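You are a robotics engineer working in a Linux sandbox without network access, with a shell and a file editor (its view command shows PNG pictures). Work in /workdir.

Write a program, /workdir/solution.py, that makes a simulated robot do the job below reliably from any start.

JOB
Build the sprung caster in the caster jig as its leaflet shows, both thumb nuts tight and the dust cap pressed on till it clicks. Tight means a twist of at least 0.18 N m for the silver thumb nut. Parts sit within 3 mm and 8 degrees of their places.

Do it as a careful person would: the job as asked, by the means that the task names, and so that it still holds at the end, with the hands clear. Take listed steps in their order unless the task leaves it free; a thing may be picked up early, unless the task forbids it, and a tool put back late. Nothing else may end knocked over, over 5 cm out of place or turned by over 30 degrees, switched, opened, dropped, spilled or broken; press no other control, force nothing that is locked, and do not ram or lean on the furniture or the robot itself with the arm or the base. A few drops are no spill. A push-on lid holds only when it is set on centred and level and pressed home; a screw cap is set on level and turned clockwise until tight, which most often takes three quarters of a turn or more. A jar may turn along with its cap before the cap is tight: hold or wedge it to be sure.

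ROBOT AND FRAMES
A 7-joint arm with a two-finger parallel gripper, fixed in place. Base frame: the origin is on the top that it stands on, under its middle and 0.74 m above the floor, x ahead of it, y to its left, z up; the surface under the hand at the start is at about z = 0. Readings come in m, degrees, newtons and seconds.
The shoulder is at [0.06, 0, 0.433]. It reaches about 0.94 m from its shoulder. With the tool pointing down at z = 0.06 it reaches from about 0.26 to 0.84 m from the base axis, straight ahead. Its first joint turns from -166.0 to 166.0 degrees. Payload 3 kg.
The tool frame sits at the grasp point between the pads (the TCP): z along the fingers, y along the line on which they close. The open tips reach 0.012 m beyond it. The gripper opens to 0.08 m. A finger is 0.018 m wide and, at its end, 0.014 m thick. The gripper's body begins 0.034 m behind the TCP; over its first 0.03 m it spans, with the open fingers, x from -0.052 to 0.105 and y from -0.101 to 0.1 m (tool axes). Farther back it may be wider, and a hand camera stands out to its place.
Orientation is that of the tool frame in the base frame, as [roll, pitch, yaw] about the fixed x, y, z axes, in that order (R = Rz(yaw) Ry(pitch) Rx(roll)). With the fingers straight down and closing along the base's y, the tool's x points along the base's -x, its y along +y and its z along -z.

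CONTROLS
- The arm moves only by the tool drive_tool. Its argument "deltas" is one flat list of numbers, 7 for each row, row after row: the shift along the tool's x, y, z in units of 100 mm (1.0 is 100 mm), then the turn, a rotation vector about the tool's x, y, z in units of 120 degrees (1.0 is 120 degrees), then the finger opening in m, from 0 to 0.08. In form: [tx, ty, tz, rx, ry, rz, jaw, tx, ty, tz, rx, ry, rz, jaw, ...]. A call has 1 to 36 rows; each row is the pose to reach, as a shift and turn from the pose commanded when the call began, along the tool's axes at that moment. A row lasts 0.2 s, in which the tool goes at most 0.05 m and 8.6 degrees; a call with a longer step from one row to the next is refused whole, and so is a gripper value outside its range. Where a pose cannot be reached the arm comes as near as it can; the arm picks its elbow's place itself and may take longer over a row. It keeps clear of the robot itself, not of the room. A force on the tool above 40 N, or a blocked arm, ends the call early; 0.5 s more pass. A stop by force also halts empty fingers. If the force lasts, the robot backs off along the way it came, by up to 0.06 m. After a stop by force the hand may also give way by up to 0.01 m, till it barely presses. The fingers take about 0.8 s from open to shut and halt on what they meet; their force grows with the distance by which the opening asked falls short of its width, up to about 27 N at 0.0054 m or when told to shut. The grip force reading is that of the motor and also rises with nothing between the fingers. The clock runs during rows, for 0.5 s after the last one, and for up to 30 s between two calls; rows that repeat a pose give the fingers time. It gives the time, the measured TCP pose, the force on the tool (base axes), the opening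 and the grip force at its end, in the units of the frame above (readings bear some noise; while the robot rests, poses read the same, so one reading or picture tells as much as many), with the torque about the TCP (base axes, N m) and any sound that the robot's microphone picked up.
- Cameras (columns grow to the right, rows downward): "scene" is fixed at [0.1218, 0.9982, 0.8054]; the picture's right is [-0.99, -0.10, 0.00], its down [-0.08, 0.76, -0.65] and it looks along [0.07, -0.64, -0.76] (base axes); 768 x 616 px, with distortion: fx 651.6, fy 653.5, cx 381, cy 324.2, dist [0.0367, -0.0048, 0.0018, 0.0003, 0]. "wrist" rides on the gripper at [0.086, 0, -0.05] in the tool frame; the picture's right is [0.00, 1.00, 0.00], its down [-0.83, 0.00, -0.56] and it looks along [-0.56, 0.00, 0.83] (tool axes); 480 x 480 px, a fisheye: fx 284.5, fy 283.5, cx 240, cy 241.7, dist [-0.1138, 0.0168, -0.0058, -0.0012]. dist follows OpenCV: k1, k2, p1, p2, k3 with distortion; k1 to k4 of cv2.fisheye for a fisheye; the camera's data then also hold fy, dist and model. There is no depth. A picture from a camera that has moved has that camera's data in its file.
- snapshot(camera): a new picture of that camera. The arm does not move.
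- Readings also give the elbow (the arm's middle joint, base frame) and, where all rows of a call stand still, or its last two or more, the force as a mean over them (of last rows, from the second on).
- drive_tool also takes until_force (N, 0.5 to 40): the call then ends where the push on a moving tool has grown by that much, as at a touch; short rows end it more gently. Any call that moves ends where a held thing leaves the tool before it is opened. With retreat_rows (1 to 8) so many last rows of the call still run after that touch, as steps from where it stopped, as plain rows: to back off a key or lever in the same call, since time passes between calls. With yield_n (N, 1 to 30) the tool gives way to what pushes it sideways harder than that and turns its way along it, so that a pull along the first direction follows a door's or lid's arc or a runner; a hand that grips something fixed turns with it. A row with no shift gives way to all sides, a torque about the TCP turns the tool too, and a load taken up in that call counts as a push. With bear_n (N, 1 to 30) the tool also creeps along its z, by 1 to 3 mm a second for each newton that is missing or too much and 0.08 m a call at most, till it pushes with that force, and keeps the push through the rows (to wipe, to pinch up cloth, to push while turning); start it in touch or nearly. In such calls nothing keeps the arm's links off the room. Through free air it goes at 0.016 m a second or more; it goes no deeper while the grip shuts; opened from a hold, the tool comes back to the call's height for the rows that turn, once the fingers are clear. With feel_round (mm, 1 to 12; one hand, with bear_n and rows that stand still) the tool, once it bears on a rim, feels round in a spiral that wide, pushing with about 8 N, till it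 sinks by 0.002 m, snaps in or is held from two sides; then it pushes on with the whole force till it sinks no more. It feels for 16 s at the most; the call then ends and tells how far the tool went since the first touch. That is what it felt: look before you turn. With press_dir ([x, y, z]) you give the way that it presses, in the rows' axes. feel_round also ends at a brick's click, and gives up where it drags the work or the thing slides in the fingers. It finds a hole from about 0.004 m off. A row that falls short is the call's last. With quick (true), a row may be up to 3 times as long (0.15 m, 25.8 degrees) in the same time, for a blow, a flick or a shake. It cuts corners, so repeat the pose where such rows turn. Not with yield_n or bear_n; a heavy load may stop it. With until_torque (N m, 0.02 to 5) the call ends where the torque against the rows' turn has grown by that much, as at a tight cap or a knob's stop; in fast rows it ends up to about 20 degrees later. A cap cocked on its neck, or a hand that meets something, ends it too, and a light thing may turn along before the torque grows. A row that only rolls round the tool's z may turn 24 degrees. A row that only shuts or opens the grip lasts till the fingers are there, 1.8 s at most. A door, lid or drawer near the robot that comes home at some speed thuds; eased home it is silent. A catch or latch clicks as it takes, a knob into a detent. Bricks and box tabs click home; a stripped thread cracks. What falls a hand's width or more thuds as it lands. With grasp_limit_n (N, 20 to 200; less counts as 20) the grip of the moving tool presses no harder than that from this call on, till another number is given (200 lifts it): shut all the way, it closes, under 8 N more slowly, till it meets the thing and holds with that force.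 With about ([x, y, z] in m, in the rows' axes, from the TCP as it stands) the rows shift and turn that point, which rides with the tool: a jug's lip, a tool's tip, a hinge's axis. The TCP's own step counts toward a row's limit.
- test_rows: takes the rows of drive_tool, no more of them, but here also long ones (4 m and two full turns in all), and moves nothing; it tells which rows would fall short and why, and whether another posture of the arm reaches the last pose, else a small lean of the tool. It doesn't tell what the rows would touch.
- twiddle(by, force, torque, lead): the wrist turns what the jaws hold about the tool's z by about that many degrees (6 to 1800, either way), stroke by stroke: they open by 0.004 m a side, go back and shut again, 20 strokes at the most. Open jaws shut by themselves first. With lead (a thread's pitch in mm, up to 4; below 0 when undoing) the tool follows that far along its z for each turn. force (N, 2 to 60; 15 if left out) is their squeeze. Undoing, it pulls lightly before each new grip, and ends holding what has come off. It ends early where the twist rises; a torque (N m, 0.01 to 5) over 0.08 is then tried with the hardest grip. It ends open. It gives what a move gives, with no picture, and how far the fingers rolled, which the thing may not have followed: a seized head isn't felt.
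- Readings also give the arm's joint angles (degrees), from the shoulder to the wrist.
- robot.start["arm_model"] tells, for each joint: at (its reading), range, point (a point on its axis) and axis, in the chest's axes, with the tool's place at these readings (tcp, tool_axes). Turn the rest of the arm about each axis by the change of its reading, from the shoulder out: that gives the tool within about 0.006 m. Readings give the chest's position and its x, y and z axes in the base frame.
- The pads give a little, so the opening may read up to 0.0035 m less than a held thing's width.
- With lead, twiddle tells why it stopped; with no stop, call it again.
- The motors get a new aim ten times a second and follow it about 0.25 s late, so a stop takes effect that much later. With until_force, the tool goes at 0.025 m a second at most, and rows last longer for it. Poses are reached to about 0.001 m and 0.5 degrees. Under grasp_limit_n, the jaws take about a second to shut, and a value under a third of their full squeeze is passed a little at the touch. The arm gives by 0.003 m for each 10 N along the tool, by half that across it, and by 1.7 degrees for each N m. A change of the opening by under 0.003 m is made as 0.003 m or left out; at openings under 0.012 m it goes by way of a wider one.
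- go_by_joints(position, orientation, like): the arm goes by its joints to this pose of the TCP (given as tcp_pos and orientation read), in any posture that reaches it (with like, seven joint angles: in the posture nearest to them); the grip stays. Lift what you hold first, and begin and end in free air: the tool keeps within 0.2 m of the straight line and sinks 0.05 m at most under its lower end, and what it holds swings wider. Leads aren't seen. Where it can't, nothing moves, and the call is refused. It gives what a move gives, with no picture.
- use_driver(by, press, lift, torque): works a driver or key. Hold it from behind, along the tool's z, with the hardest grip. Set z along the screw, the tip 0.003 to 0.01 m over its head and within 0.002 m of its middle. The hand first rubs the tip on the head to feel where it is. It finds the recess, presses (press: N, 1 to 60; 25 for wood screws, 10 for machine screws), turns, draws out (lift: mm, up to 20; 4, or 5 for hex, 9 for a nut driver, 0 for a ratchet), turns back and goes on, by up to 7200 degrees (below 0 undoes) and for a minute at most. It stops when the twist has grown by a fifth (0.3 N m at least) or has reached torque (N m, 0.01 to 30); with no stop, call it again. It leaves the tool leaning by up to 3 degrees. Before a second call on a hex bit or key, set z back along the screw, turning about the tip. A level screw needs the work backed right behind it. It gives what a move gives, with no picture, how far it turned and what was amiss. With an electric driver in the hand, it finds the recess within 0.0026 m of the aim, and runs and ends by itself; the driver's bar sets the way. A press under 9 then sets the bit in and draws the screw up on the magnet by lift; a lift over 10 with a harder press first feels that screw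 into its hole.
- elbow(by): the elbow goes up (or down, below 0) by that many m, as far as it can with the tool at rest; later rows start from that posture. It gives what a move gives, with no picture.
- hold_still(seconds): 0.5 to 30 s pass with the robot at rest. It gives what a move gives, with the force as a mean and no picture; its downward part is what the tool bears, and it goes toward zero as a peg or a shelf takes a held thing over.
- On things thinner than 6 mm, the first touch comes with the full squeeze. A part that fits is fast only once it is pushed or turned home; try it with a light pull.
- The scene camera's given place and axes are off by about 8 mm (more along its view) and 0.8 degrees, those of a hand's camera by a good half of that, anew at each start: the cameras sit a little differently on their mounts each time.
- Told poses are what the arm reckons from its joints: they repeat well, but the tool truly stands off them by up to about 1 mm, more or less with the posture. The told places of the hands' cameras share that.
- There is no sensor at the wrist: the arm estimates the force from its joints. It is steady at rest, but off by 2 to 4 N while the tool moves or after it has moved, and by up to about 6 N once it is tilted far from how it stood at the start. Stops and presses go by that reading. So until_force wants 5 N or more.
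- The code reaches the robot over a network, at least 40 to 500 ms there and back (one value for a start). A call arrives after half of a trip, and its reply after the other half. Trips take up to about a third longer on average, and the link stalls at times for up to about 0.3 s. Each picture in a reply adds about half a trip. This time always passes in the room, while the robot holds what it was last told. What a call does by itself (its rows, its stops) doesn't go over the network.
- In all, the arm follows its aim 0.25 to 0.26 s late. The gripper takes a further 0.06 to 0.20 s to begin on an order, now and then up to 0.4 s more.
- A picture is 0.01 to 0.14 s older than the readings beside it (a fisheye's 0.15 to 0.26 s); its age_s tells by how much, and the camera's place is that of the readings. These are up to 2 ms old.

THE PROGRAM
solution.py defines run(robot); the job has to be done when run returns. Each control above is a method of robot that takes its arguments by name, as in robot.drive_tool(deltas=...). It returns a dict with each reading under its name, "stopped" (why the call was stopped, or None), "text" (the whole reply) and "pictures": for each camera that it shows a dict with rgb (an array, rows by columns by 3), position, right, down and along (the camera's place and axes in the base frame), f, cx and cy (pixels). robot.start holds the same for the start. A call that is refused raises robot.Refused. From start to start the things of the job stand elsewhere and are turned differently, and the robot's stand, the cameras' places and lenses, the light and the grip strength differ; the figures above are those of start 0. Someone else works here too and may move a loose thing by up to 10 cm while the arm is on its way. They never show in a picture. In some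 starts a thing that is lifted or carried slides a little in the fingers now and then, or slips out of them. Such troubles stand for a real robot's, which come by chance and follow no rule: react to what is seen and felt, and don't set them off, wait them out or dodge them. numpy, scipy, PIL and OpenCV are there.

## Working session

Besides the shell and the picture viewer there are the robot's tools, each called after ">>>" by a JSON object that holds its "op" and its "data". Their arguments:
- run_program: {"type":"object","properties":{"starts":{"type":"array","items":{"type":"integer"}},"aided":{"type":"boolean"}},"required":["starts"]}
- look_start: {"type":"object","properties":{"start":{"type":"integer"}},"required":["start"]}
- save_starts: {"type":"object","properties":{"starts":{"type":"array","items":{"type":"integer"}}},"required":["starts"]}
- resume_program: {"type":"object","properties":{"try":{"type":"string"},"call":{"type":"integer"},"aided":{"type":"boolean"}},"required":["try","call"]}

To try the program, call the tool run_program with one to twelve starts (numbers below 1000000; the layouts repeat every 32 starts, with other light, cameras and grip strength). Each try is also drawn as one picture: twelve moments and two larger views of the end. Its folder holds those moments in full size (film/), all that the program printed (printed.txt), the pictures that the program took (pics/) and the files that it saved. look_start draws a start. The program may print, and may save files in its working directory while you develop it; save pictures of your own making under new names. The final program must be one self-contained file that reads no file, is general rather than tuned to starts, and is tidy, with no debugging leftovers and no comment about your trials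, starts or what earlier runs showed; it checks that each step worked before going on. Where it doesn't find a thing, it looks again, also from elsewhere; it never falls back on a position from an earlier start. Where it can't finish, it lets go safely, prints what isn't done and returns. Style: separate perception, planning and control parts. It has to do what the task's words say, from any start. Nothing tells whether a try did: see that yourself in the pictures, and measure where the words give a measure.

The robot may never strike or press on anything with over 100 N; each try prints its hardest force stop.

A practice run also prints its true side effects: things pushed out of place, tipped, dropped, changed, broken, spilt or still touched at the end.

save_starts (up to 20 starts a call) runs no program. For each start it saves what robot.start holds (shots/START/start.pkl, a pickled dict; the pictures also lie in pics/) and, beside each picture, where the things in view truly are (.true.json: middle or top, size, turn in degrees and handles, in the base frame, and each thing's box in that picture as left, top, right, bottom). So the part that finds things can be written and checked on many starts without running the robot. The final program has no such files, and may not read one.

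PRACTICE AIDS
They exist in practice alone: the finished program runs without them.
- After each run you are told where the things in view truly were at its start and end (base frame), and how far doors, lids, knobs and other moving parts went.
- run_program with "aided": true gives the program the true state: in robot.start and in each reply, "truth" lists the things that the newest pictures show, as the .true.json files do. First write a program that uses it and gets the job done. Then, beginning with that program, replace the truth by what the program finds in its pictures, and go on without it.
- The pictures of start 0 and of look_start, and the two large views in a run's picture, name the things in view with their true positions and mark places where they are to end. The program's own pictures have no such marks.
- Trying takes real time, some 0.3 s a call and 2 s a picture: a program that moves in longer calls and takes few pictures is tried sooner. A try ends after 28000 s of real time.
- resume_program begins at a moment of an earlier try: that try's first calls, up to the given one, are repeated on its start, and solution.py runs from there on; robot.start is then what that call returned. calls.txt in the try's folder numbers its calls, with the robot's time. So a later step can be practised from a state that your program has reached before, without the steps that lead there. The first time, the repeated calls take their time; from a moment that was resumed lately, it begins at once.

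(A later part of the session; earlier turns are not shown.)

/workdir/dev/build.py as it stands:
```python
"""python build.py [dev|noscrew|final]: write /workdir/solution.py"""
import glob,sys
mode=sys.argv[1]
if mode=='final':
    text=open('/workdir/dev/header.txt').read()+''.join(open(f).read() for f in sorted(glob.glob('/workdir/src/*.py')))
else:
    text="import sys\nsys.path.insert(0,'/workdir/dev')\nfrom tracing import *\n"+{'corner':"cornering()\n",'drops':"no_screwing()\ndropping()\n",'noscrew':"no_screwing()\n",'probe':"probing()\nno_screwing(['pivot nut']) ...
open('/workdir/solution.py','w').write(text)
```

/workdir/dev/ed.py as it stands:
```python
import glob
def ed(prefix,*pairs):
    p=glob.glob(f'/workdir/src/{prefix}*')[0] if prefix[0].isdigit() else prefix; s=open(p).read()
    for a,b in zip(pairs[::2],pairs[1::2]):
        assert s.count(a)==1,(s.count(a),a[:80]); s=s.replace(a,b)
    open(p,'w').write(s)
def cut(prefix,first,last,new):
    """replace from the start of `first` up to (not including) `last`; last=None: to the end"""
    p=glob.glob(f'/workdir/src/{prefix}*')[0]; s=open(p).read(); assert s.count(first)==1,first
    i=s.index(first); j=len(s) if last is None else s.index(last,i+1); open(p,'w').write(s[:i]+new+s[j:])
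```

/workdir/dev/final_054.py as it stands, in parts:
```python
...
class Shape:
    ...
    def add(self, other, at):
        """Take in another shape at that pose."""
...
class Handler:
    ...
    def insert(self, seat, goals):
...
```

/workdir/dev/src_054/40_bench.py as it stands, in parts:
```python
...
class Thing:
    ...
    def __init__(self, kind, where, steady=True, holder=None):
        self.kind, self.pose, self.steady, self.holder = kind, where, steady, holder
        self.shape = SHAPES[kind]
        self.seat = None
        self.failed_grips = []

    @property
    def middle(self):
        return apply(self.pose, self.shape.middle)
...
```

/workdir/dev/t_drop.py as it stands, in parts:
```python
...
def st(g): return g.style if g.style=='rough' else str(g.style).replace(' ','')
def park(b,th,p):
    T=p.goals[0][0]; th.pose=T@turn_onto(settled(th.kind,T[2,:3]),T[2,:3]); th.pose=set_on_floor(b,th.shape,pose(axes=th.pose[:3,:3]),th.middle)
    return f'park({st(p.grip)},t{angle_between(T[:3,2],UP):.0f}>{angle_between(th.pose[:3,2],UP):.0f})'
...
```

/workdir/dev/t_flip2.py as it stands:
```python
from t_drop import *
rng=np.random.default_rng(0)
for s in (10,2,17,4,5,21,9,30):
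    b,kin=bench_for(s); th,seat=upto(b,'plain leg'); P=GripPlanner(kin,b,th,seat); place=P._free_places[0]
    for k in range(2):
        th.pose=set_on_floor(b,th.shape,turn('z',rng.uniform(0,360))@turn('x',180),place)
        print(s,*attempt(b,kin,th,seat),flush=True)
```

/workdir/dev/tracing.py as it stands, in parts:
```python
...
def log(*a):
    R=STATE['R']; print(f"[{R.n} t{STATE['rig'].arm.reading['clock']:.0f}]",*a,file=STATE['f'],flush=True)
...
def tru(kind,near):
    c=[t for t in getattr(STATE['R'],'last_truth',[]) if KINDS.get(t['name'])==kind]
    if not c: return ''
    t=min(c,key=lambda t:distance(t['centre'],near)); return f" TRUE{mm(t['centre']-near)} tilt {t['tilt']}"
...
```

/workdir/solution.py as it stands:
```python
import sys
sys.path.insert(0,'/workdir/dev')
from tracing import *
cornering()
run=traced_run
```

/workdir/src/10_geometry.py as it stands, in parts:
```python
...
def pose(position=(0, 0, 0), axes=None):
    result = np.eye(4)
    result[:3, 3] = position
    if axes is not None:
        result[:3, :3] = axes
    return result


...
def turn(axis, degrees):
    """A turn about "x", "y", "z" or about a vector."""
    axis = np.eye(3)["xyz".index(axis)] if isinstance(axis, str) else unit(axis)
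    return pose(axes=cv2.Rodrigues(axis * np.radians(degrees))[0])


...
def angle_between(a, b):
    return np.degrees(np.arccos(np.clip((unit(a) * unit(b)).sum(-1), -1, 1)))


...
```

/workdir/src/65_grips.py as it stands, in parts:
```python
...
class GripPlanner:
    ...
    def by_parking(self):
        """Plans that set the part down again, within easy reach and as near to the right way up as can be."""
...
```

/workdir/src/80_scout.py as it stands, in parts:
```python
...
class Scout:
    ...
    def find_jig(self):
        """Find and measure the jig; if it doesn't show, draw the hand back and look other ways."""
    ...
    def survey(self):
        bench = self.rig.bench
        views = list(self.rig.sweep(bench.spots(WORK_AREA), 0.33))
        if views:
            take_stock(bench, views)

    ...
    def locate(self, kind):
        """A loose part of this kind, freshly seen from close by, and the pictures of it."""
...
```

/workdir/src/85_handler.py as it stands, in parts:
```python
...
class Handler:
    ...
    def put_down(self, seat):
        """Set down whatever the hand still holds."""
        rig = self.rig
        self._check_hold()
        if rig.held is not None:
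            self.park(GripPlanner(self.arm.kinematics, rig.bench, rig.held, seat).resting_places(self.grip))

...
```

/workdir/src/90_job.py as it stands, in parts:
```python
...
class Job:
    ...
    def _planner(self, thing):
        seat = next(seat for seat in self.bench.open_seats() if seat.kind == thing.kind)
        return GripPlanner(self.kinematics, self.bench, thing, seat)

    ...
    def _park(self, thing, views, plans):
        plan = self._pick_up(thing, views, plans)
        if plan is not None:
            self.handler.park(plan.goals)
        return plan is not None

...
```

```bash
cd /workdir/dev; python - <<'E'
from ed import *
ed('40',"        self.failed_grips = []\n\n    @property\n    def middle","        self.failed_grips, self.parkings = [], []\n\n    @property\n    def middle")
E
sed -i 's/^def park(b,th,p):$/def park(b,th,p):\n    th.parkings=getattr(th,"parkings",[])+[p.goals[0][0]]/' t_drop.py
sed -i 's/        th.pose=set_on_floor(b,th.shape,turn(.z.,rng.uniform(0,360))@turn(.x.,180),place)/&; th.parkings=[]/; s/b,kin=bench_for(s); th,seat=upto(b,.plain leg.);/& th.parkings=[];/' t_flip2.py
cat >> tracing.py <<'E'

def flipping():
    """dev test: park the plain leg, turn it upside down, then turn it back"""
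    def build(job):
        job.scout.find_jig(); job.scout.survey()
        seat=next(s for s in SEATS if s.name=='plain leg'); right=seat.place
        for goal in (0,180,0):
            seat.place=right@turn('x',goal)
            for k in range(4):
                try:
                    job.handler.put_down(seat)
                    thing,views=job.scout.locate('plain leg'); tilt=angle_between(thing.pose[:3,2],UP); log('FLIP goal',goal,'tilt',round(tilt),tru('plain leg',thing.middle))
                    if abs(tilt-goal)<20 and thing.holder is None: break
                    if not job._park(thing,views,job._planner(thing).by_parking()): log('FLIP no plan')
                except Setback as e: log('FLIP setback',e)
    Job.build=build
E
sed -i "s/{'corner':/{'flip':\"flipping()\\\\n\",'corner':/" build.py; python build.py flip; cat ../solution.py; timeout 200 python t_flip2.py | cut -c1-260 | sed 's/((33,3.168,3),[0-9.]*)/33/g'
```

```text
import sys
sys.path.insert(0,'/workdir/dev')
from tracing import *
flipping()
run=traced_run
10 True park((-8,33,180,11.5),t180>180) park((-8,((42,4.032,3),95.5),160,11.5),t80>0) (33,0,10.6)
10 True park((-8,33,150,11.5),t80>0) (33,0,10.6)
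2 True park((-8,33,150,11.5),t80>0) (33,0,10.6)
2 True park((-8,33,150,11.5),t80>0) (33,0,10.6)
17 True park((-8,33,180,11.5),t180>180) park((-8,((42,4.032,3),95.5),160,11.5),t80>0) (33,0,10.6)
17 True park((-8,33,150,11.5),t80>0) (33,0,10.6)
4 True park((33,180,10.6),t180>180) park((33,180,10.6),t180>180) park((33,180,10.6),t180>180) park((-8,33,150,11.5),t80>0) (33,0,10.6)
4 True park((33,180,10.6),t180>180) park((33,180,10.6),t180>180) park((33,180,10.6),t180>180) park((-8,33,150,11.5),t80>0) (33,0,10.6)
5 True park((-8,33,150,11.5),t80>0) (33,0,10.6)
5 True park((-8,33,150,11.5),t80>0) (33,0,10.6)
21 True park((-8,((42,4.032,3),95.5),160,11.5),t80>0) (33,0,10.6)
21 True park((-8,((42,4.032,3),95.5),160,11.5),t80>0) (33,0,10.6)
9 True park((8,33,180,11.5),t180>180) park((-8,((42,4.032,3),95.5),160,11.5),t80>0) (33,0,10.6)
9 True park((-8,33,150,11.5),t80>0) (33,0,10.6)
30 True park((33,180,10.6),t180>180) park((-8,((42,4.032,3),95.5),160,11.5),t80>0) (33,0,10.6)
30 True park((-8,33,150,11.5),t80>0) (33,0,10.6)
```

>>> {"op": "run_program", "data": {"starts": [482,484,485,490], "aided": true}}

```text
start 482: the program ran to its end; ended at 406 s after 211 calls; force stops 0; side effects: none; picture: runs/056_start482/film.png
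truly, at the start (base frame, m): studded fork leg middle [0.435, 0.086, 0.032], turned -118.0 degrees; plain fork leg middle [0.783, 0.153, 0.021], turned 5.0 degrees; gold axle spacer middle [0.244, 0.245, 0.022], turned 1.0 degrees; blue-sealed bearing middle [0.243, 0.315, 0.022], turned 1.0 degrees; gold axle spacer middle [0.299, 0.246, 0.022], turned 1.0 degrees; blue-sealed bearing middle [0.298, 0.316, 0.022], turned 1.0 degrees; black crush tube middle [0.387, 0.167, 0.023], turned 1.0 degrees; yellow urethane wheel middle [0.526, 0.367, 0.015], turned 53.0 degrees; green bumper middle [0.355, 0.343, 0.03], turned 35.0 degrees; fork crown middle [0.774, 0.222, 0.03], turned -153.0 degrees; stem barrel middle [0.716, 0.292, 0.026], turned -9.0 degrees; silver thumb nut middle [0.204, 0.162, 0.008], turned 75.0 degrees; silver thumb nut middle [0.627, 0.357, 0.008], turned -113.0 degrees; black dust cap middle [0.775, 0.297, 0.026], turned -169.0 degrees; wide caster kitting board middle [0.324, 0.246, 0.012], turned 1.0 degrees; caster leaflet middle [0.538, 0.616, 0.133], turned 13.0 degrees
truly, at the end (base frame, m): studded fork leg middle [0.435, 0.086, 0.032], turned -118.0 degrees; plain fork leg middle [0.64, 0.116, 0.003], turned -57.0 degrees; gold axle spacer middle [0.244, 0.245, 0.022], turned 1.0 degrees; blue-sealed bearing middle [0.243, 0.315, 0.022], turned 1.0 degrees; gold axle spacer middle [0.299, 0.246, 0.022], turned 1.0 degrees; blue-sealed bearing middle [0.298, 0.316, 0.022], turned 1.0 degrees; black crush tube middle [0.387, 0.167, 0.023], turned 1.0 degrees; yellow urethane wheel middle [0.526, 0.367, 0.015], turned 53.0 degrees; green bumper middle [0.355, 0.343, 0.03], turned 35.0 degrees; fork crown middle [0.774, 0.222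, 0.03], turned -148.0 degrees; stem barrel middle [0.716, 0.292, 0.026], turned -18.0 degrees; silver thumb nut middle [0.204, 0.162, 0.008], turned 75.0 degrees; silver thumb nut middle [0.627, 0.357, 0.008], turned -113.0 degrees; black dust cap middle [0.775, 0.297, 0.026], turned -164.0 degrees; narrow caster kitting board middle [0.777, 0.222, 0.012], turned 5.0 degrees; wide caster kitting board middle [0.324, 0.246, 0.012], turned 1.0 degrees
The caster is built.
real 706s cpu 163s

start 484: the program ran to its end; ended at 463 s after 243 calls; force stops 0; side effects: none; picture: runs/056_start484/film.png
truly, at the start (base frame, m): studded fork leg middle [0.728, 0.387, 0.032], turned 180.0 degrees; plain fork leg middle [0.315, -0.015, 0.021], turned -132.0 degrees; gold axle spacer middle [0.629, 0.354, 0.022], turned -135.0 degrees; blue-sealed bearing middle [0.679, 0.304, 0.022], turned -135.0 degrees; gold axle spacer middle [0.59, 0.315, 0.022], turned -135.0 degrees; blue-sealed bearing middle [0.64, 0.265, 0.022], turned -135.0 degrees; black crush tube middle [0.472, 0.31, 0.023], turned -135.0 degrees; yellow urethane wheel middle [0.492, 0.071, 0.015], turned 101.0 degrees; green bumper middle [0.259, 0.055, 0.02], turned 164.0 degrees; fork crown middle [0.368, -0.059, 0.03], turned 69.0 degrees; stem barrel middle [0.458, -0.071, 0.026], turned -145.0 degrees; silver thumb nut middle [0.415, 0.278, 0.008], turned 155.0 degrees; silver thumb nut middle [0.435, 0.029, 0.008], turned 113.0 degrees; black dust cap middle [0.418, -0.115, 0.026], turned 54.0 degrees; caster leaflet middle [0.623, -0.169, 0.133], turned -137.0 degrees; narrow caster kitting board middle [0.366, -0.061, 0.012], turned -132.0 degrees
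truly, at the end (base frame, m): studded fork leg middle [0.728, 0.387, 0.032], turned 180.0 degrees; plain fork leg middle [0.27, 0.302, 0.003], turned 70.0 degrees; gold axle spacer middle [0.629, 0.354, 0.022], turned -135.0 degrees; blue-sealed bearing middle [0.679, 0.304, 0.022], turned -135.0 degrees; gold axle spacer middle [0.59, 0.315, 0.022], turned -135.0 degrees; blue-sealed bearing middle [0.64, 0.265, 0.022], turned -135.0 degrees; black crush tube middle [0.472, 0.31, 0.023], turned -135.0 degrees; yellow urethane wheel middle [0.492, 0.071, 0.015], turned 101.0 degrees; green bumper middle [0.259, 0.055, 0.02], turned 164.0 degrees; fork crown middle [0.368, -0.059, 0.03], turned 75.0 degrees; stem barrel middle [0.458, -0.071, 0.026], turned -155.0 degrees; silver thumb nut middle [0.415, 0.278, 0.008], turned 155.0 degrees; silver thumb nut middle [0.435, 0.029, 0.008], turned 113.0 degrees; black dust cap middle [0.418, -0.115, 0.026], turned 59.0 degrees; wide caster kitting board middle [0.573, 0.297, 0.012], turned -135.0 degrees; narrow caster kitting board middle [0.366, -0.061, 0.012], turned -132.0 degrees
The caster is built.
real 766s cpu 154s

start 485: the program ran to its end; ended at 389 s after 197 calls; force stops 0; side effects: none; picture: runs/056_start485/film.png
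truly, at the start (base frame, m): studded fork leg middle [0.303, 0.151, 0.032], turned 17.0 degrees; plain fork leg middle [0.709, -0.472, 0.021], turned -32.0 degrees; gold axle spacer middle [0.328, 0.087, 0.022], turned -58.0 degrees; blue-sealed bearing middle [0.387, 0.124, 0.022], turned -58.0 degrees; gold axle spacer middle [0.357, 0.04, 0.022], turned -58.0 degrees; blue-sealed bearing middle [0.416, 0.078, 0.022], turned -58.0 degrees; black crush tube middle [0.336, -0.076, 0.023], turned -58.0 degrees; yellow urethane wheel middle [0.715, -0.058, 0.015], turned -27.0 degrees; green bumper middle [0.474, -0.116, 0.02], turned -169.0 degrees; fork crown middle [0.744, -0.412, 0.03], turned 169.0 degrees; stem barrel middle [0.741, -0.322, 0.026], turned -47.0 degrees; silver thumb nut middle [0.595, -0.095, 0.008], turned 144.0 degrees; silver thumb nut middle [0.663, -0.221, 0.008], turned -44.0 degrees; black dust cap middle [0.791, -0.353, 0.026], turned 154.0 degrees; red ball grip middle [0.274, 0.264, 0.037], turned -45.0 degrees; black thumb nut middle [0.228, 0.313, 0.026], turned -45.0 degrees
truly, at the end (base frame, m): studded fork leg middle [0.303, 0.151, 0.032], turned 17.0 degrees; plain fork leg middle [0.43, -0.299, 0.003], turned -17.0 degrees; gold axle spacer middle [0.328, 0.087, 0.022], turned -58.0 degrees; blue-sealed bearing middle [0.387, 0.124, 0.022], turned -58.0 degrees; gold axle spacer middle [0.357, 0.04, 0.022], turned -58.0 degrees; blue-sealed bearing middle [0.416, 0.078, 0.022], turned -58.0 degrees; black crush tube middle [0.336, -0.076, 0.023], turned -58.0 degrees; yellow urethane wheel middle [0.715, -0.058, 0.015], turned -27.0 degrees; green bumper middle [0.474, -0.116, 0.02], turned -169.0 degrees; fork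 crown middle [0.744, -0.412, 0.03], turned 175.0 degrees; stem barrel middle [0.741, -0.322, 0.026], turned -56.0 degrees; silver thumb nut middle [0.595, -0.095, 0.008], turned 144.0 degrees; silver thumb nut middle [0.663, -0.221, 0.008], turned -44.0 degrees; black dust cap middle [0.791, -0.353, 0.026], turned 159.0 degrees; wide caster kitting board middle [0.371, 0.019, 0.012], turned -58.0 degrees; narrow caster kitting board middle [0.746, -0.414, 0.012], turned -32.0 degrees
The caster is built.
real 679s cpu 156s

start 490: the program ran to its end; ended at 495 s after 248 calls; force stops 0; side effects: none; picture: runs/056_start490/film.png
truly, at the start (base frame, m): studded fork leg middle [0.446, 0.293, 0.032], turned -78.0 degrees; plain fork leg middle [0.316, -0.051, 0.021], turned -122.0 degrees; gold axle spacer middle [0.678, 0.404, 0.022], turned -123.0 degrees; blue-sealed bearing middle [0.737, 0.366, 0.022], turned -123.0 degrees; gold axle spacer middle [0.648, 0.358, 0.022], turned -123.0 degrees; blue-sealed bearing middle [0.707, 0.32, 0.022], turned -123.0 degrees; black crush tube middle [0.534, 0.328, 0.023], turned -123.0 degrees; yellow urethane wheel middle [0.588, 0.115, 0.015], turned 1.0 degrees; green bumper middle [0.485, 0.004, 0.02], turned 164.0 degrees; fork crown middle [0.376, -0.085, 0.03], turned 79.0 degrees; stem barrel middle [0.467, -0.082, 0.026], turned -137.0 degrees; silver thumb nut middle [0.716, 0.163, 0.008], turned -154.0 degrees; silver thumb nut middle [0.252, 0.12, 0.008], turned 91.0 degrees; black dust cap middle [0.435, -0.132, 0.026], turned 64.0 degrees; narrow caster kitting board middle [0.375, -0.088, 0.012], turned -122.0 degrees; caster leaflet middle [0.707, -0.118, 0.133], turned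 -136.0 degrees
truly, at the end (base frame, m): studded fork leg middle [0.446, 0.293, 0.032], turned -78.0 degrees; plain fork leg middle [0.299, 0.313, 0.003], turned 73.0 degrees; gold axle spacer middle [0.678, 0.404, 0.022], turned -123.0 degrees; blue-sealed bearing middle [0.737, 0.366, 0.022], turned -123.0 degrees; gold axle spacer middle [0.648, 0.358, 0.022], turned -123.0 degrees; blue-sealed bearing middle [0.707, 0.32, 0.022], turned -123.0 degrees; black crush tube middle [0.534, 0.328, 0.023], turned -123.0 degrees; yellow urethane wheel middle [0.588, 0.115, 0.015], turned 1.0 degrees; green bumper middle [0.485, 0.004, 0.02], turned 164.0 degrees; fork crown middle [0.376, -0.085, 0.03], turned 85.0 degrees; stem barrel middle [0.467, -0.082, 0.026], turned -146.0 degrees; silver thumb nut middle [0.716, 0.163, 0.008], turned -154.0 degrees; silver thumb nut middle [0.252, 0.12, 0.008], turned 91.0 degrees; black dust cap middle [0.435, -0.132, 0.026], turned 69.0 degrees; wide caster kitting board middle [0.635, 0.337, 0.012], turned -123.0 degrees
The caster is built.
real 814s cpu 170s
```

```bash
cd /workdir; for d in runs/056_*; do echo "=== $d"; grep -E 'FLIP|grasp|park|stopped|NO WAY|!!|search|inspect plain|heard|thud' $d/log.txt | sed 's/((\([0-9-]*\), [0-9.-]*, 3), [0-9.]*)/\1/' | cut -c1-175; done
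```

```text
=== runs/056_start482
[45 t91] inspect plain leg v45 d[0.4 0.  0. ] r[0.1 0.1 0.1] at [782.3 152.7  20.9] tilt 0 steady True s0.9 TRUE[0.7 0.3 0.1] tilt 0 (37s)
[45 t91] FLIP goal 0 tilt 0  TRUE[0.7 0.3 0.1] tilt 0
[53 t103] grasp plain leg True style (15, 0, 10.6) w41.2 twist -1 lean 0 (21s)
[60 t112] drive stopped in row 9: the force on the tool changed by as much as was aske F[1.3 0.2 0.6] w40.1 {'until_force': 6}  [] 
[63 t116] park done (17s)
[69 t122] inspect plain leg v66,69 d[ 2.1  1.6 -2. ] r[ 0.  -0.1  0. ] at [622.9 117.2   2.9] tilt 0 steady True s0.91 TRUE[0.1 0.8 0.1] tilt 0 (16s)
[69 t122] FLIP goal 0 tilt 0  TRUE[0.1 0.8 0.1] tilt 0
[72 t129] inspect plain leg v72 d[ 0.2 -0.2 -0. ] r[0.  0.1 0. ] at [623.1 117.    2.9] tilt 0 steady True s0.94 TRUE[-0.1  1.   0.1] tilt 0 
[72 t129] FLIP goal 180 tilt 0  TRUE[-0.1  1.   0.1] tilt 0
[80 t141] grasp plain leg True style (24, 0, 10.6) w44.1 twist 31 lean 0 (19s)
[87 t151] drive stopped in row 10: the force on the tool changed by as much as was ask F[-0.9 -1.1  0. ] w44.1 {'until_force': 6}  [] 
[90 t155] park done (20s)
[96 t161] inspect plain leg v93,96 d[ 0.9 -0.1 -0.2] r[0. 0. 0.] at [622.6 126.9   2.9] tilt 0 steady True s0.88 TRUE[0.4 0.1 0.1] tilt 0 (17s)
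[96 t161] FLIP goal 180 tilt 0  TRUE[0.4 0.1 0.1] tilt 0
[104 t178] grasp plain leg True style (-8, 42, -20, 11.5) w48.5 twist 150 lean 20 (23s)
[111 t193] drive stopped in row 10: the force on the tool changed by as much as was ask F[0.8 0.1 1.4] w48.5 {'until_force': 6}  [] 
[114 t197] park done (23s)
[122 t207] inspect plain leg None d[0. 0. 0.] r[ 0.  0. -0.] at [577.6  89.5  49. ] tilt 100 steady False sNone TRUE[  5.4   0.5 -46. ] tilt 180 (18s)
[151 t280] inspect plain leg v148,151 d[-0.5 -0.2 -0. ] r[-0.   0.   0.2] at [582.9  89.4   2.9] tilt 180 steady True s0.91 TRUE[0.1 0.6 0.1] tilt 180 (37s)
[151 t280] FLIP goal 180 tilt 180  TRUE[0.1 0.6 0.1] tilt 180
[154 t286] inspect plain leg v154 d[-0.3 -0.  -0.1] r[ 0.1 -0.2  0.1] at [582.7  89.4   2.8] tilt 180 steady True s0.92 TRUE[0.3 0.6 0.2] tilt 180 
[154 t286] FLIP goal 0 tilt 180  TRUE[0.3 0.6 0.2] tilt 180
[163 t299] grasp plain leg True style (-8, 33, 150, 11.5) w45.8 twist 118 lean 30 (18s)
[170 t313] drive stopped in row 9: the force on the tool changed by as much as was aske F[ 0.1 -1.   1.3] w45.8 {'until_force': 6}  [] 
[173 t317] park done (25s)
[181 t327] inspect plain leg None d[0. 0. 0.] r[-0.  0. -0.] at [632.8 124.6  50. ] tilt 80 steady False sNone TRUE[  7.2  -8.6 -47. ] tilt 0 (21s)
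[210 t401] inspect plain leg v207,210 d[-0.2  0.5 -0. ] r[-0.  0.  0.] at [640.3 115.6   2.9] tilt 0 steady True s0.85 TRUE[-0.3  0.4  0.1] tilt 0 (41s)
[210 t401] FLIP goal 0 tilt 0  TRUE[-0.3  0.4  0.1] tilt 0
=== runs/056_start484
[52 t100] inspect plain leg v52 d[-0.3 -0.4 -0.2] r[ 0.1 -0.1  0.1] at [314.6 -14.1  20.7] tilt 0 steady True s0.87 TRUE[ 0.4 -0.9  0.3] tilt 0 (35s)
[52 t100] FLIP goal 0 tilt 0  TRUE[ 0.4 -0.9  0.3] tilt 0
[61 t117] grasp plain leg True style (3, 0, 10.6) w37.3 twist 51 lean 0 (27s)
[71 t131] park done (17s)
[78 t139] inspect plain leg v75,78 d[ 0.   0.7 -0.4] r[-0.3 -0.3 -0. ] at [272.4 305.8   2.9] tilt 0 steady True s0.88 TRUE[-0.4 -0.8  0.1] tilt 0 (17s)
[78 t139] FLIP goal 0 tilt 0  TRUE[-0.4 -0.8  0.1] tilt 0
[81 t145] inspect plain leg v81 d[ 0.1  0.1 -0. ] r[ 0.1 -0.   0. ] at [272.6 305.9   2.9] tilt 0 steady True s0.94 TRUE[-0.6 -0.9  0.1] tilt 0 (9s)
[81 t145] FLIP goal 180 tilt 0  TRUE[-0.6 -0.9  0.1] tilt 0
[89 t156] grasp plain leg True style (33, 0, 10.6) w47.1 twist 29 lean 0 (20s)
[96 t166] drive stopped in row 10: the force on the tool changed by as much as was ask F[-0.5 -1.4 -0.5] w47.1 {'until_force': 6}  [] 
[99 t170] park done (20s)
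[105 t176] inspect plain leg v102,105 d[-0.6 -0.8  0.4] r[-0.2  0.4  0.1] at [279.4 295.4   2.9] tilt 0 steady True s0.86 TRUE[-0.4 -0.4  0.1] tilt 0 (14s)
[105 t176] FLIP goal 180 tilt 0  TRUE[-0.4 -0.4  0.1] tilt 0
[113 t191] grasp plain leg True style (33, 0, 10.6) w47.8 twist -29 lean 0 (20s)
[120 t202] drive stopped in row 10: the force on the tool changed by as much as was ask F[ 0.5  0.  -0.4] w47.8 {'until_force': 6}  [] 
[123 t206] park done (18s)
[129 t212] inspect plain leg v126,129 d[-0.6  0.5 -0.6] r[ 0.1 -0.2 -0.3] at [260.7 304.7   2.9] tilt 0 steady True s0.88 TRUE[ 0.3 -0.7  0.1] tilt 0 (12s)
[129 t212] FLIP goal 180 tilt 0  TRUE[ 0.3 -0.7  0.1] tilt 0
[137 t226] grasp plain leg True style (-8, 33, -30, 11.5) w45.3 twist 88 lean 30 (19s)
[144 t238] drive stopped in row 10: the force on the tool changed by as much as was ask F[-0.9  1.8  0.6] w45.1 {'until_force': 6}  [] 
[147 t242] park done (18s)
[154 t250] inspect plain leg None d[0. 0. 0.] r[-0.  0. -0.] at [270.8 293.1  48.3] tilt 100 steady False sNone TRUE[  0.2   7.9 -45.3] tilt 180 (16s)
[184 t332] inspect plain leg v181,184 d[0.7 0.2 0. ] r[ 0.   0.  -0.1] at [270.8 301.6   2.9] tilt 180 steady True s0.88 TRUE[ 0.2 -0.6  0.1] tilt 180 (39s)
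[184 t332] FLIP goal 180 tilt 180  TRUE[ 0.2 -0.6  0.1] tilt 180
[187 t338] inspect plain leg v187 d[ 0.2  0.2 -0. ] r[-0.1  0.1  0.1] at [271.  301.9   2.9] tilt 180 steady True s0.95 TRUE[-0.  -0.9  0.1] tilt 180 
[187 t338] FLIP goal 0 tilt 180  TRUE[-0.  -0.9  0.1] tilt 180
[195 t351] grasp plain leg True style (-8, 33, 150, 11.5) w46.2 twist 209 lean 30 (18s)
[202 t365] drive stopped in row 9: the force on the tool changed by as much as was aske F[-2.3  0.3  1.4] w46.0 {'until_force': 6}  [] 
[205 t368] park done (22s)
[213 t379] inspect plain leg None d[0. 0. 0.] r[ 0. -0.  0.] at [264.6 294.1  48.4] tilt 80 steady False sNone TRUE[  5.4   7.9 -45.4] tilt 0 (17s)
[242 t458] inspect plain leg v239,242 d[0.9 0.3 0. ] r[-0. -0.  0.] at [269.7 302.5   2.9] tilt 0 steady True s0.9 TRUE[ 0.3 -0.5  0.1] tilt 0 (35s)
[242 t458] FLIP goal 0 tilt 0  TRUE[ 0.3 -0.5  0.1] tilt 0
=== runs/056_start485
[55 t105] inspect plain leg v55 d[ 0.2 -0.9 -0.2] r[0.  0.1 0.1] at [ 708.5 -471.8   20.7] tilt 0 steady True s0.94 TRUE[ 0.5 -0.2  0.3] tilt 0 (34s)
[55 t105] FLIP goal 0 tilt 0  TRUE[ 0.5 -0.2  0.3] tilt 0
[64 t119] grasp plain leg True style (3, 0, 10.6) w36.9 twist 10 lean 0 (21s)
[71 t130] drive stopped in row 8: the force on the tool changed by as much as was aske F[ 2.5 -1.6 -0.6] w36.9 {'until_force': 6}  [] 
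[74 t133] park done (15s)
[80 t139] inspect plain leg v77,80 d[ 0.2 -0.1 -0.3] r[ 0.1 -0.1  0. ] at [ 405.5 -297.     2.9] tilt 0 steady True s0.91 TRUE[0.5 0.  0.1] tilt 0 (15s)
[80 t139] FLIP goal 0 tilt 0  TRUE[0.5 0.  0.1] tilt 0
[84 t146] inspect plain leg v84 d[-0.1  0.1 -0.2] r[0.1 0.1 0.1] at [ 405.4 -296.9    2.7] tilt 0 steady True s0.93 TRUE[ 0.6 -0.1  0.3] tilt 0 (13s)
[84 t146] FLIP goal 180 tilt 0  TRUE[ 0.6 -0.1  0.3] tilt 0
[92 t159] grasp plain leg True style (-8, 33, -30, 11.5) w45.3 twist 211 lean 30 (22s)
[99 t173] drive stopped in row 10: the force on the tool changed by as much as was ask F[ 3.3 -1.5  2.1] w45.0 {'until_force': 6}  [] 
[102 t177] park done (29s)
[110 t187] inspect plain leg None d[0. 0. 0.] r[-0.  0. -0.] at [ 413.4 -303.3   48.2] tilt 100 steady False sNone TRUE[  9.6  -1.7 -45.2] tilt 180 (16s)
[138 t260] inspect plain leg v135,138 d[-0.1 -0.   0. ] r[-0.   0.   0.1] at [ 422.4 -304.3    2.9] tilt 180 steady True s0.9 TRUE[ 0.6 -0.7  0.1] tilt 180 (36s)
[138 t260] FLIP goal 180 tilt 180  TRUE[ 0.6 -0.7  0.1] tilt 180
[141 t266] inspect plain leg v141 d[-0.5 -0.1 -0.1] r[ 0.1  0.1 -0. ] at [ 421.9 -304.5    2.8] tilt 180 steady True s0.92 TRUE[ 1.1 -0.5  0.2] tilt 180 
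[141 t266] FLIP goal 0 tilt 180  TRUE[ 1.1 -0.5  0.2] tilt 180
[149 t279] grasp plain leg True style (-8, 33, 150, 11.5) w45.3 twist 215 lean 30 (19s)
[159 t298] park done (25s)
[166 t306] inspect plain leg None d[0. 0. 0.] r[-0. -0.  0.] at [ 414.3 -296.7   48.3] tilt 80 steady False sNone TRUE[ 15.7  -2.3 -45.3] tilt 0 (13s)
[196 t383] inspect plain leg v193,196 d[-0.6 -0.7  0. ] r[-0.   0.   0.1] at [ 429.2 -299.2    2.9] tilt 0 steady True s0.89 TRUE[0.8 0.2 0.1] tilt 0 (41s)
[196 t383] FLIP goal 0 tilt 0  TRUE[0.8 0.2 0.1] tilt 0
=== runs/056_start490
[49 t101] inspect plain leg v49 d[-0.3 -0.1 -0. ] r[-0.1  0.  -0. ] at [316.3 -51.4  20.9] tilt 0 steady True s0.87 TRUE[-0.3  0.4  0.1] tilt 0 (33s)
[49 t101] FLIP goal 0 tilt 0  TRUE[-0.3  0.4  0.1] tilt 0
[57 t112] grasp plain leg True style (3, 0, 10.6) w37.0 twist 68 lean 0 (20s)
[64 t123] drive stopped in row 10: the force on the tool changed by as much as was ask F[ 1.3 -0.6  0.4] w37.0 {'until_force': 6}  [] 
[67 t127] park done (17s)
[73 t133] inspect plain leg v70,73 d[-0.1 -0.1  0. ] r[-0.3  0.1 -0.1] at [314.1 272.4   2.9] tilt 0 steady True s0.85 TRUE[-0.1  0.6  0.1] tilt 0 (14s)
[73 t133] FLIP goal 0 tilt 0  TRUE[-0.1  0.6  0.1] tilt 0
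[76 t140] inspect plain leg v76 d[-0.1 -0.2  0. ] r[0.1 0.  0. ] at [313.9 272.1   2.9] tilt 0 steady True s0.94 TRUE[0.1 0.9 0.1] tilt 0 (10s)
[76 t140] FLIP goal 180 tilt 0  TRUE[0.1 0.9 0.1] tilt 0
[84 t152] grasp plain leg True style (33, 0, 10.6) w48.1 twist 29 lean 0 (22s)
[91 t162] drive stopped in row 9: the force on the tool changed by as much as was aske F[-0.9 -0.4 -0.1] w48.1 {'until_force': 6}  [] 
[94 t166] park done (19s)
[100 t173] inspect plain leg v97,100 d[ 0.  -0.4 -0.6] r[ 0.4  0.  -0.2] at [318.2 261.8   2.9] tilt 0 steady True s0.87 TRUE[0.8 1.2 0.1] tilt 0 (16s)
[100 t173] FLIP goal 180 tilt 0  TRUE[0.8 1.2 0.1] tilt 0
[108 t189] grasp plain leg True style (33, 0, 10.6) w47.7 twist -29 lean 0 (19s)
[115 t201] drive stopped in row 10: the force on the tool changed by as much as was ask F[0.  0.5 1.1] w47.7 {'until_force': 6}  [] 
[118 t205] park done (18s)
[124 t211] inspect plain leg v121,124 d[-0.2 -0.2 -0.3] r[-0.3 -0.2  0.1] at [301.8 271.7   2.9] tilt 0 steady True s0.89 TRUE[0.2 0.3 0.1] tilt 0 (13s)
[124 t211] FLIP goal 180 tilt 0  TRUE[0.2 0.3 0.1] tilt 0
[132 t227] grasp plain leg True style (-8, 33, -30, 11.5) w45.5 twist 88 lean 30 (22s)
[139 t239] drive stopped in row 10: the force on the tool changed by as much as was ask F[-2.5 -3.2  4.3] w45.5 {'until_force': 6}  [] 
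[142 t243] park done (19s)
[149 t251] inspect plain leg v146,149 d[-17.4   2.   -0.9] r[-120.6  -98.3    2.4] at [285.9 305.2  48.5] tilt 98 steady False s0.17 TRUE[ 17.1   7.8 -45.5] tilt 180 (14s)
[149 t251] FLIP goal 180 tilt 98  TRUE[ 17.1   7.8 -45.5] tilt 180
[160 t272] grasp !! the fingers closed to 0.0 mm instead of 36.1
[160 t272] FLIP setback the fingers closed to 0.0 mm instead of 36.1
[166 t280] inspect plain leg None d[0. 0. 0.] r[-0.  0.  0.] at [286.2 305.1  50.9] tilt 98 steady False sNone TRUE[ 16.8   7.9 -47.9] tilt 180 (12s)
[193 t357] inspect plain leg v190,193 d[0.3 0.3 0. ] r[-0. -0.  0.] at [302.8 312.    2.9] tilt 180 steady True s0.86 TRUE[0.2 1.  0.1] tilt 180 (39s)
[193 t357] FLIP goal 0 tilt 180  TRUE[0.2 1.  0.1] tilt 180
[201 t378] grasp plain leg True style (-8, 33, 150, 11.5) w45.1 twist 203 lean 30 (23s)
[208 t392] drive stopped in row 10: the force on the tool changed by as much as was ask F[-2.9 -5.6  5.1] w44.8 {'until_force': 6}  [] 
[211 t397] park done (28s)
[218 t406] inspect plain leg None d[0. 0. 0.] r[ 0. -0.  0.] at [296.4 303.7  48.6] tilt 80 steady False sNone TRUE[  2.6   9.3 -45.6] tilt 0 (17s)
[247 t490] inspect plain leg v244,247 d[0.5 0.1 0. ] r[ 0.  -0.   0.1] at [298.5 311.5   2.9] tilt 0 steady True s0.9 TRUE[0.5 1.5 0.1] tilt 0 (40s)
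[247 t490] FLIP goal 0 tilt 0  TRUE[0.5 1.5 0.1] tilt 0
```

```bash
cd /workdir/dev; python build.py final; cp ../solution.py final_057.py; rm -rf src_057; cp -r ../src src_057; cat header.txt; python -m pyflakes ../solution.py 2>&1 | head; awk 'length>140{print FILENAME": "FNR}' ../solution.py; grep -n -i -E 'trial|debug|open\(|pickle|truth|start [0-9]|layout|TODO|\brun [0-9]' ../solution.py; python - <<'E'
import ast,re,collections
src=open('/workdir/solution.py').read(); tree=ast.parse(src)
words=collections.Counter(re.findall(r'[A-Za-z_][A-Za-z_0-9]*',src))
names=set()
for n in ast.walk(tree):
    if isinstance(n,(ast.FunctionDef,ast.ClassDef)): names.add(n.name)
    if isinstance(n,ast.Name) and isinstance(n.ctx,ast.Store): names.add(n.id)
    if isinstance(n,ast.Attribute) and isinstance(n.ctx,ast.Store): names.add(n.attr)
    if isinstance(n,ast.alias): names.add(n.asname or n.name)
    if isinstance(n,ast.arg): names.add(n.arg)
print([n for n in names if words[n]<2])
E
wc -l ../solution.py; diff final_054.py ../solution.py | grep -c '^[<>]'; cd /tmp && python -c "import sys; sys.path.insert(0,'/workdir'); import solution; print('ok')"; rm -rf /workdir/__pycache__
```

```text
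"""Builds the sprung caster in the caster jig, in the order of its leaflet.

Perception lays shapes of the jig, the boards and the parts on the edges in the cameras' pictures.
Planning chooses grips, routes and places to look from over a height map of the bench.
Control takes each part to its seat, feels it home and looks at the result before it goes on.
"""

python3.13: No module named pyflakes
['run']
3105 ../solution.py
212
ok
```

```bash
cd /workdir/dev; diff final_054.py ../solution.py | grep -v '^[0-9-]' | awk '/class ShovePlanner/{s=1} s&&/return \[option\[1:\]/{s=0;next} !s' | cut -c1-150 | head -170
```

```text
> def planar_motions(pivot, states):
>     """The motions for rows of a shift in x and y and a turn (radians) about the upright through the pivot."""
>     motions = np.tile(np.eye(4), (len(states), 1, 1))
>     motions[:, :3, :3] = Rotation.from_rotvec(np.outer(states[:, 2], UP)).as_matrix()
>     return moved(motions, pivot + states * [1, 1, 0] - motions[:, :3, :3] @ pivot)
> 
> 
<         self.failed_grips = []
>         self.failed_grips, self.parkings = [], []
< WORK_AREA, JIG_AREA = (-0.46, 0.46, -0.25, 0.28), (-0.09, 0.11, -0.07, 0.07)
> WHOLE_BENCH, WORK_AREA, JIG_AREA = (-0.46, 0.6, BENCH_FRONT, 0.3), (-0.46, 0.46, -0.25, 0.28), (-0.09, 0.11, -0.07, 0.07)
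> def grip_rater(kinematics, others, thing, cargo):
>     """A function that rates motions of the cargo by the cost of the best grip on this part of it afterwards."""
>     options = [(where @ grip.tool, grip) for where in alike_poses(thing.kind, thing.pose) for grip in grips(thing.kind)]
>     tools, wide = np.array([tool for tool, _ in options]), np.array([grip.wide for _, grip in options])
>     free = np.flatnonzero(angle_between(tools[:, :3, 2], -UP) < 42)
>     free = free[Obstacles(others.bench, only=cargo).headroom(tools[free], wide[free], TIGHT) > -1e-4]
>     free = free[np.argsort([options[k][1].cost for k in free], kind="stable")]
>     free = free[np.unique(np.round(tools[free, :3, :3].reshape(-1, 9) * 2.5), axis=0, return_index=True)[1]]
> 
>     def rate(motions):
>         poses = (motions[:, None] @ tools[free]).reshape(-1, 4, 4)
>         costs = rate_approach(kinematics, others, poses, np.tile(wide[free], len(motions)), 0.0)
>         return costs.reshape(len(motions), len(free)).min(1, initial=np.inf)
> 
>     return rate
> 
> 
>         for earlier in self.thing.parkings:
>             costs += 3 * (np.abs(targets - earlier)[:, :3, :3].max((1, 2)) < 0.6)
<             options.append((amiss / 10 + fall / 8 + abs(pitch) / 60 + 3 * (abs(pitch - 5) > 60), held))
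>             no_nearer = amiss > (45 if self.thing.kind == "plain leg" else 150)
>             options.append(((26 if no_nearer else amiss / 10) + fall / 8 + abs(pitch) / 60 + 3 * (abs(pitch - 5) > 60), held))
<     @staticmethod
<     def _motions(handle, states):
<         """A state is the handle's shift in x and y and the board's turn about it (radians)."""
<         motions = np.tile(np.eye(4), (len(states), 1, 1))
<         motions[:, :3, :3] = Rotation.from_rotvec(np.outer(states[:, 2], UP)).as_matrix()
<         return moved(motions, handle + states * [1, 1, 0] - motions[:, :3, :3] @ handle)
< 
<         """The states after the handle has made these short steps."""
<         lever = unit(self._motions(handle, states)[:, :2, :2] @ (handle - self.board.pose[:3, 3])[:2])
>         """The states (the handle's shift and the board's turn about it) after the handle has made these short steps."""
>         lever = unit(planar_motions(handle, states)[:, :2, :2] @ (handle - self.board.pose[:3, 3])[:2])
<             motions = self._motions(handle, states)
>             motions = planar_motions(handle, states)
<                 options += [(costs[r, c] + more / 2, Haul(grips_[c], ways[r] * [1, 1, 0], self._motions(handle, ways[r])))
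>                 options += [(costs[r, c] + more / 2, Haul(grips_[c], ways[r] * [1, 1, 0], planar_motions(handle, ways[r])))
<         options = [(where @ grip.tool, grip) for where in alike_poses(thing.kind, thing.pose) for grip in grips(thing.kind)]
<         tools, wide = np.array([tool for tool, _ in options]), np.array([grip.wide for _, grip in options])
<         free = np.flatnonzero(angle_between(tools[:, :3, 2], -UP) < 42)
<         free = free[Obstacles(self.bench, only=self.cargo).headroom(tools[free], wide[free], TIGHT) > -1e-4]
<         free = free[np.argsort([options[k][1].cost for k in free], kind="stable")]
<         free = free[np.unique(np.round(tools[free, :3, :3].reshape(-1, 9) * 2.5), axis=0, return_index=True)[1]]
< 
<         def rate(handle, _, states):
<             motions = self._motions(handle, states)
<             costs = rate_approach(self.kinematics, self.others, (motions[:, None] @ tools[free]).reshape(-1, 4, 4),
<                                   np.tile(wide[free], len(motions)), 0.0)
<             return costs.reshape(len(motions), -1).min(1, initial=np.inf)
< 
<         return self._hauls(rate)
>         rate = grip_rater(self.kinematics, self.others, thing, self.cargo)
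>         return self._hauls(lambda handle, _, states: rate(planar_motions(handle, states)))
<             costs = disorder(self._motions(handle, states))
>             costs = disorder(planar_motions(handle, states))
<             later = disorder(self._motions(handle, states)) + 2.5 + 0.5 * np.linalg.norm(rest, axis=1) / self.STEP
>             later = disorder(planar_motions(handle, states)) + 2.5 + 0.5 * np.linalg.norm(rest, axis=1) / self.STEP
> # Planning: shoving a part out of a place where no grip fits
> # =============================================================================
> 
> 
> 
> # =============================================================================
<     WHOLE_BENCH = (-0.46, 0.6, BENCH_FRONT, 0.3)
<         yield from swept(self.WHOLE_BENCH, 0.33)
>         yield from swept(WHOLE_BENCH, 0.33)
>                 rig.held.parkings.append(target)
>     def shove(self, thing, start, end, motion):
>         """Push a part along the floor with the shut fingers. Tells whether the hand could get to it at all."""
>         arm = self.arm
>         arm.jaw = 0.0
>         if not self.rig.travel(moved(start, HOVER * UP), onward=[start, end]):
>             return False
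>         thing.steady = False
>         thing.failed_grips.append(start)
>         try:
>             self._descend(start, gently=True)
>             if not arm.move(end, 0.015, rest=2, until_force=12):
>                 thing.pose, thing.failed_grips = motion @ thing.pose, []
>             arm.move(moved(arm.aim, 0.004 * unit((start - end)[:3, 3])), 0.02)
>         finally:
>             self._rise()
>         return True
> 
<         """Move away one of the parts that lie near the point, to make room for handling the wanted one."""
<         if not any(self._put_aside(other) for other in self.bench.parts_near(point, 0.25) if other is not wanted):
<             self.bench.doubt(wanted)
<             raise Setback(f"the hand has no room to handle the {wanted.kind}")
>         """Move away one of the parts near the point, to make room for handling the wanted one. Tells whether that was done."""
>         return any(self._put_aside(other) for other in self.bench.parts_near(point, 0.25) if other is not wanted)
> 
>     def _shove(self, thing):
>         shoves = ShovePlanner(self.kinematics, self.bench, thing).shoves() if thing.holder is None else []
>         return any(self.handler.shove(thing, *shove) for shove in shoves[:6])
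<         """Do one thing toward getting at a part that no proper grip can reach."""
>         """Do one thing toward getting at a part that no proper grip can reach. Tells whether anything could be done."""
<             return
<         if not self._park(thing, views, self._planner(thing).by_rough_grip()):
<             self._clear_round(thing.middle, thing)
>             return True
>         if thing.kind not in ROUND:
>             return self._shove(thing) or self._clear_round(thing.middle, thing)
>         rough_plans = self._planner(thing).by_rough_grip()
>         return self._park(thing, views, rough_plans) or self._clear_round(thing.middle, thing) or self._shove(thing)
<                     self._clear_round(self.bench.home(seat)[0][:3, 3], thing)
<                 elif not self._park(thing, views, planner.by_parking()):
<                     self._make_way(thing, views)
>                     eased = self._clear_round(self.bench.home(seat)[0][:3, 3], thing)
>                 else:
>                     eased = self._park(thing, views, planner.by_parking()) or self._make_way(thing, views)
>                 if not eased:
>                     self.bench.doubt(thing)
>                     raise Setback(f"the hand has no room to handle the {thing.kind}")
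```

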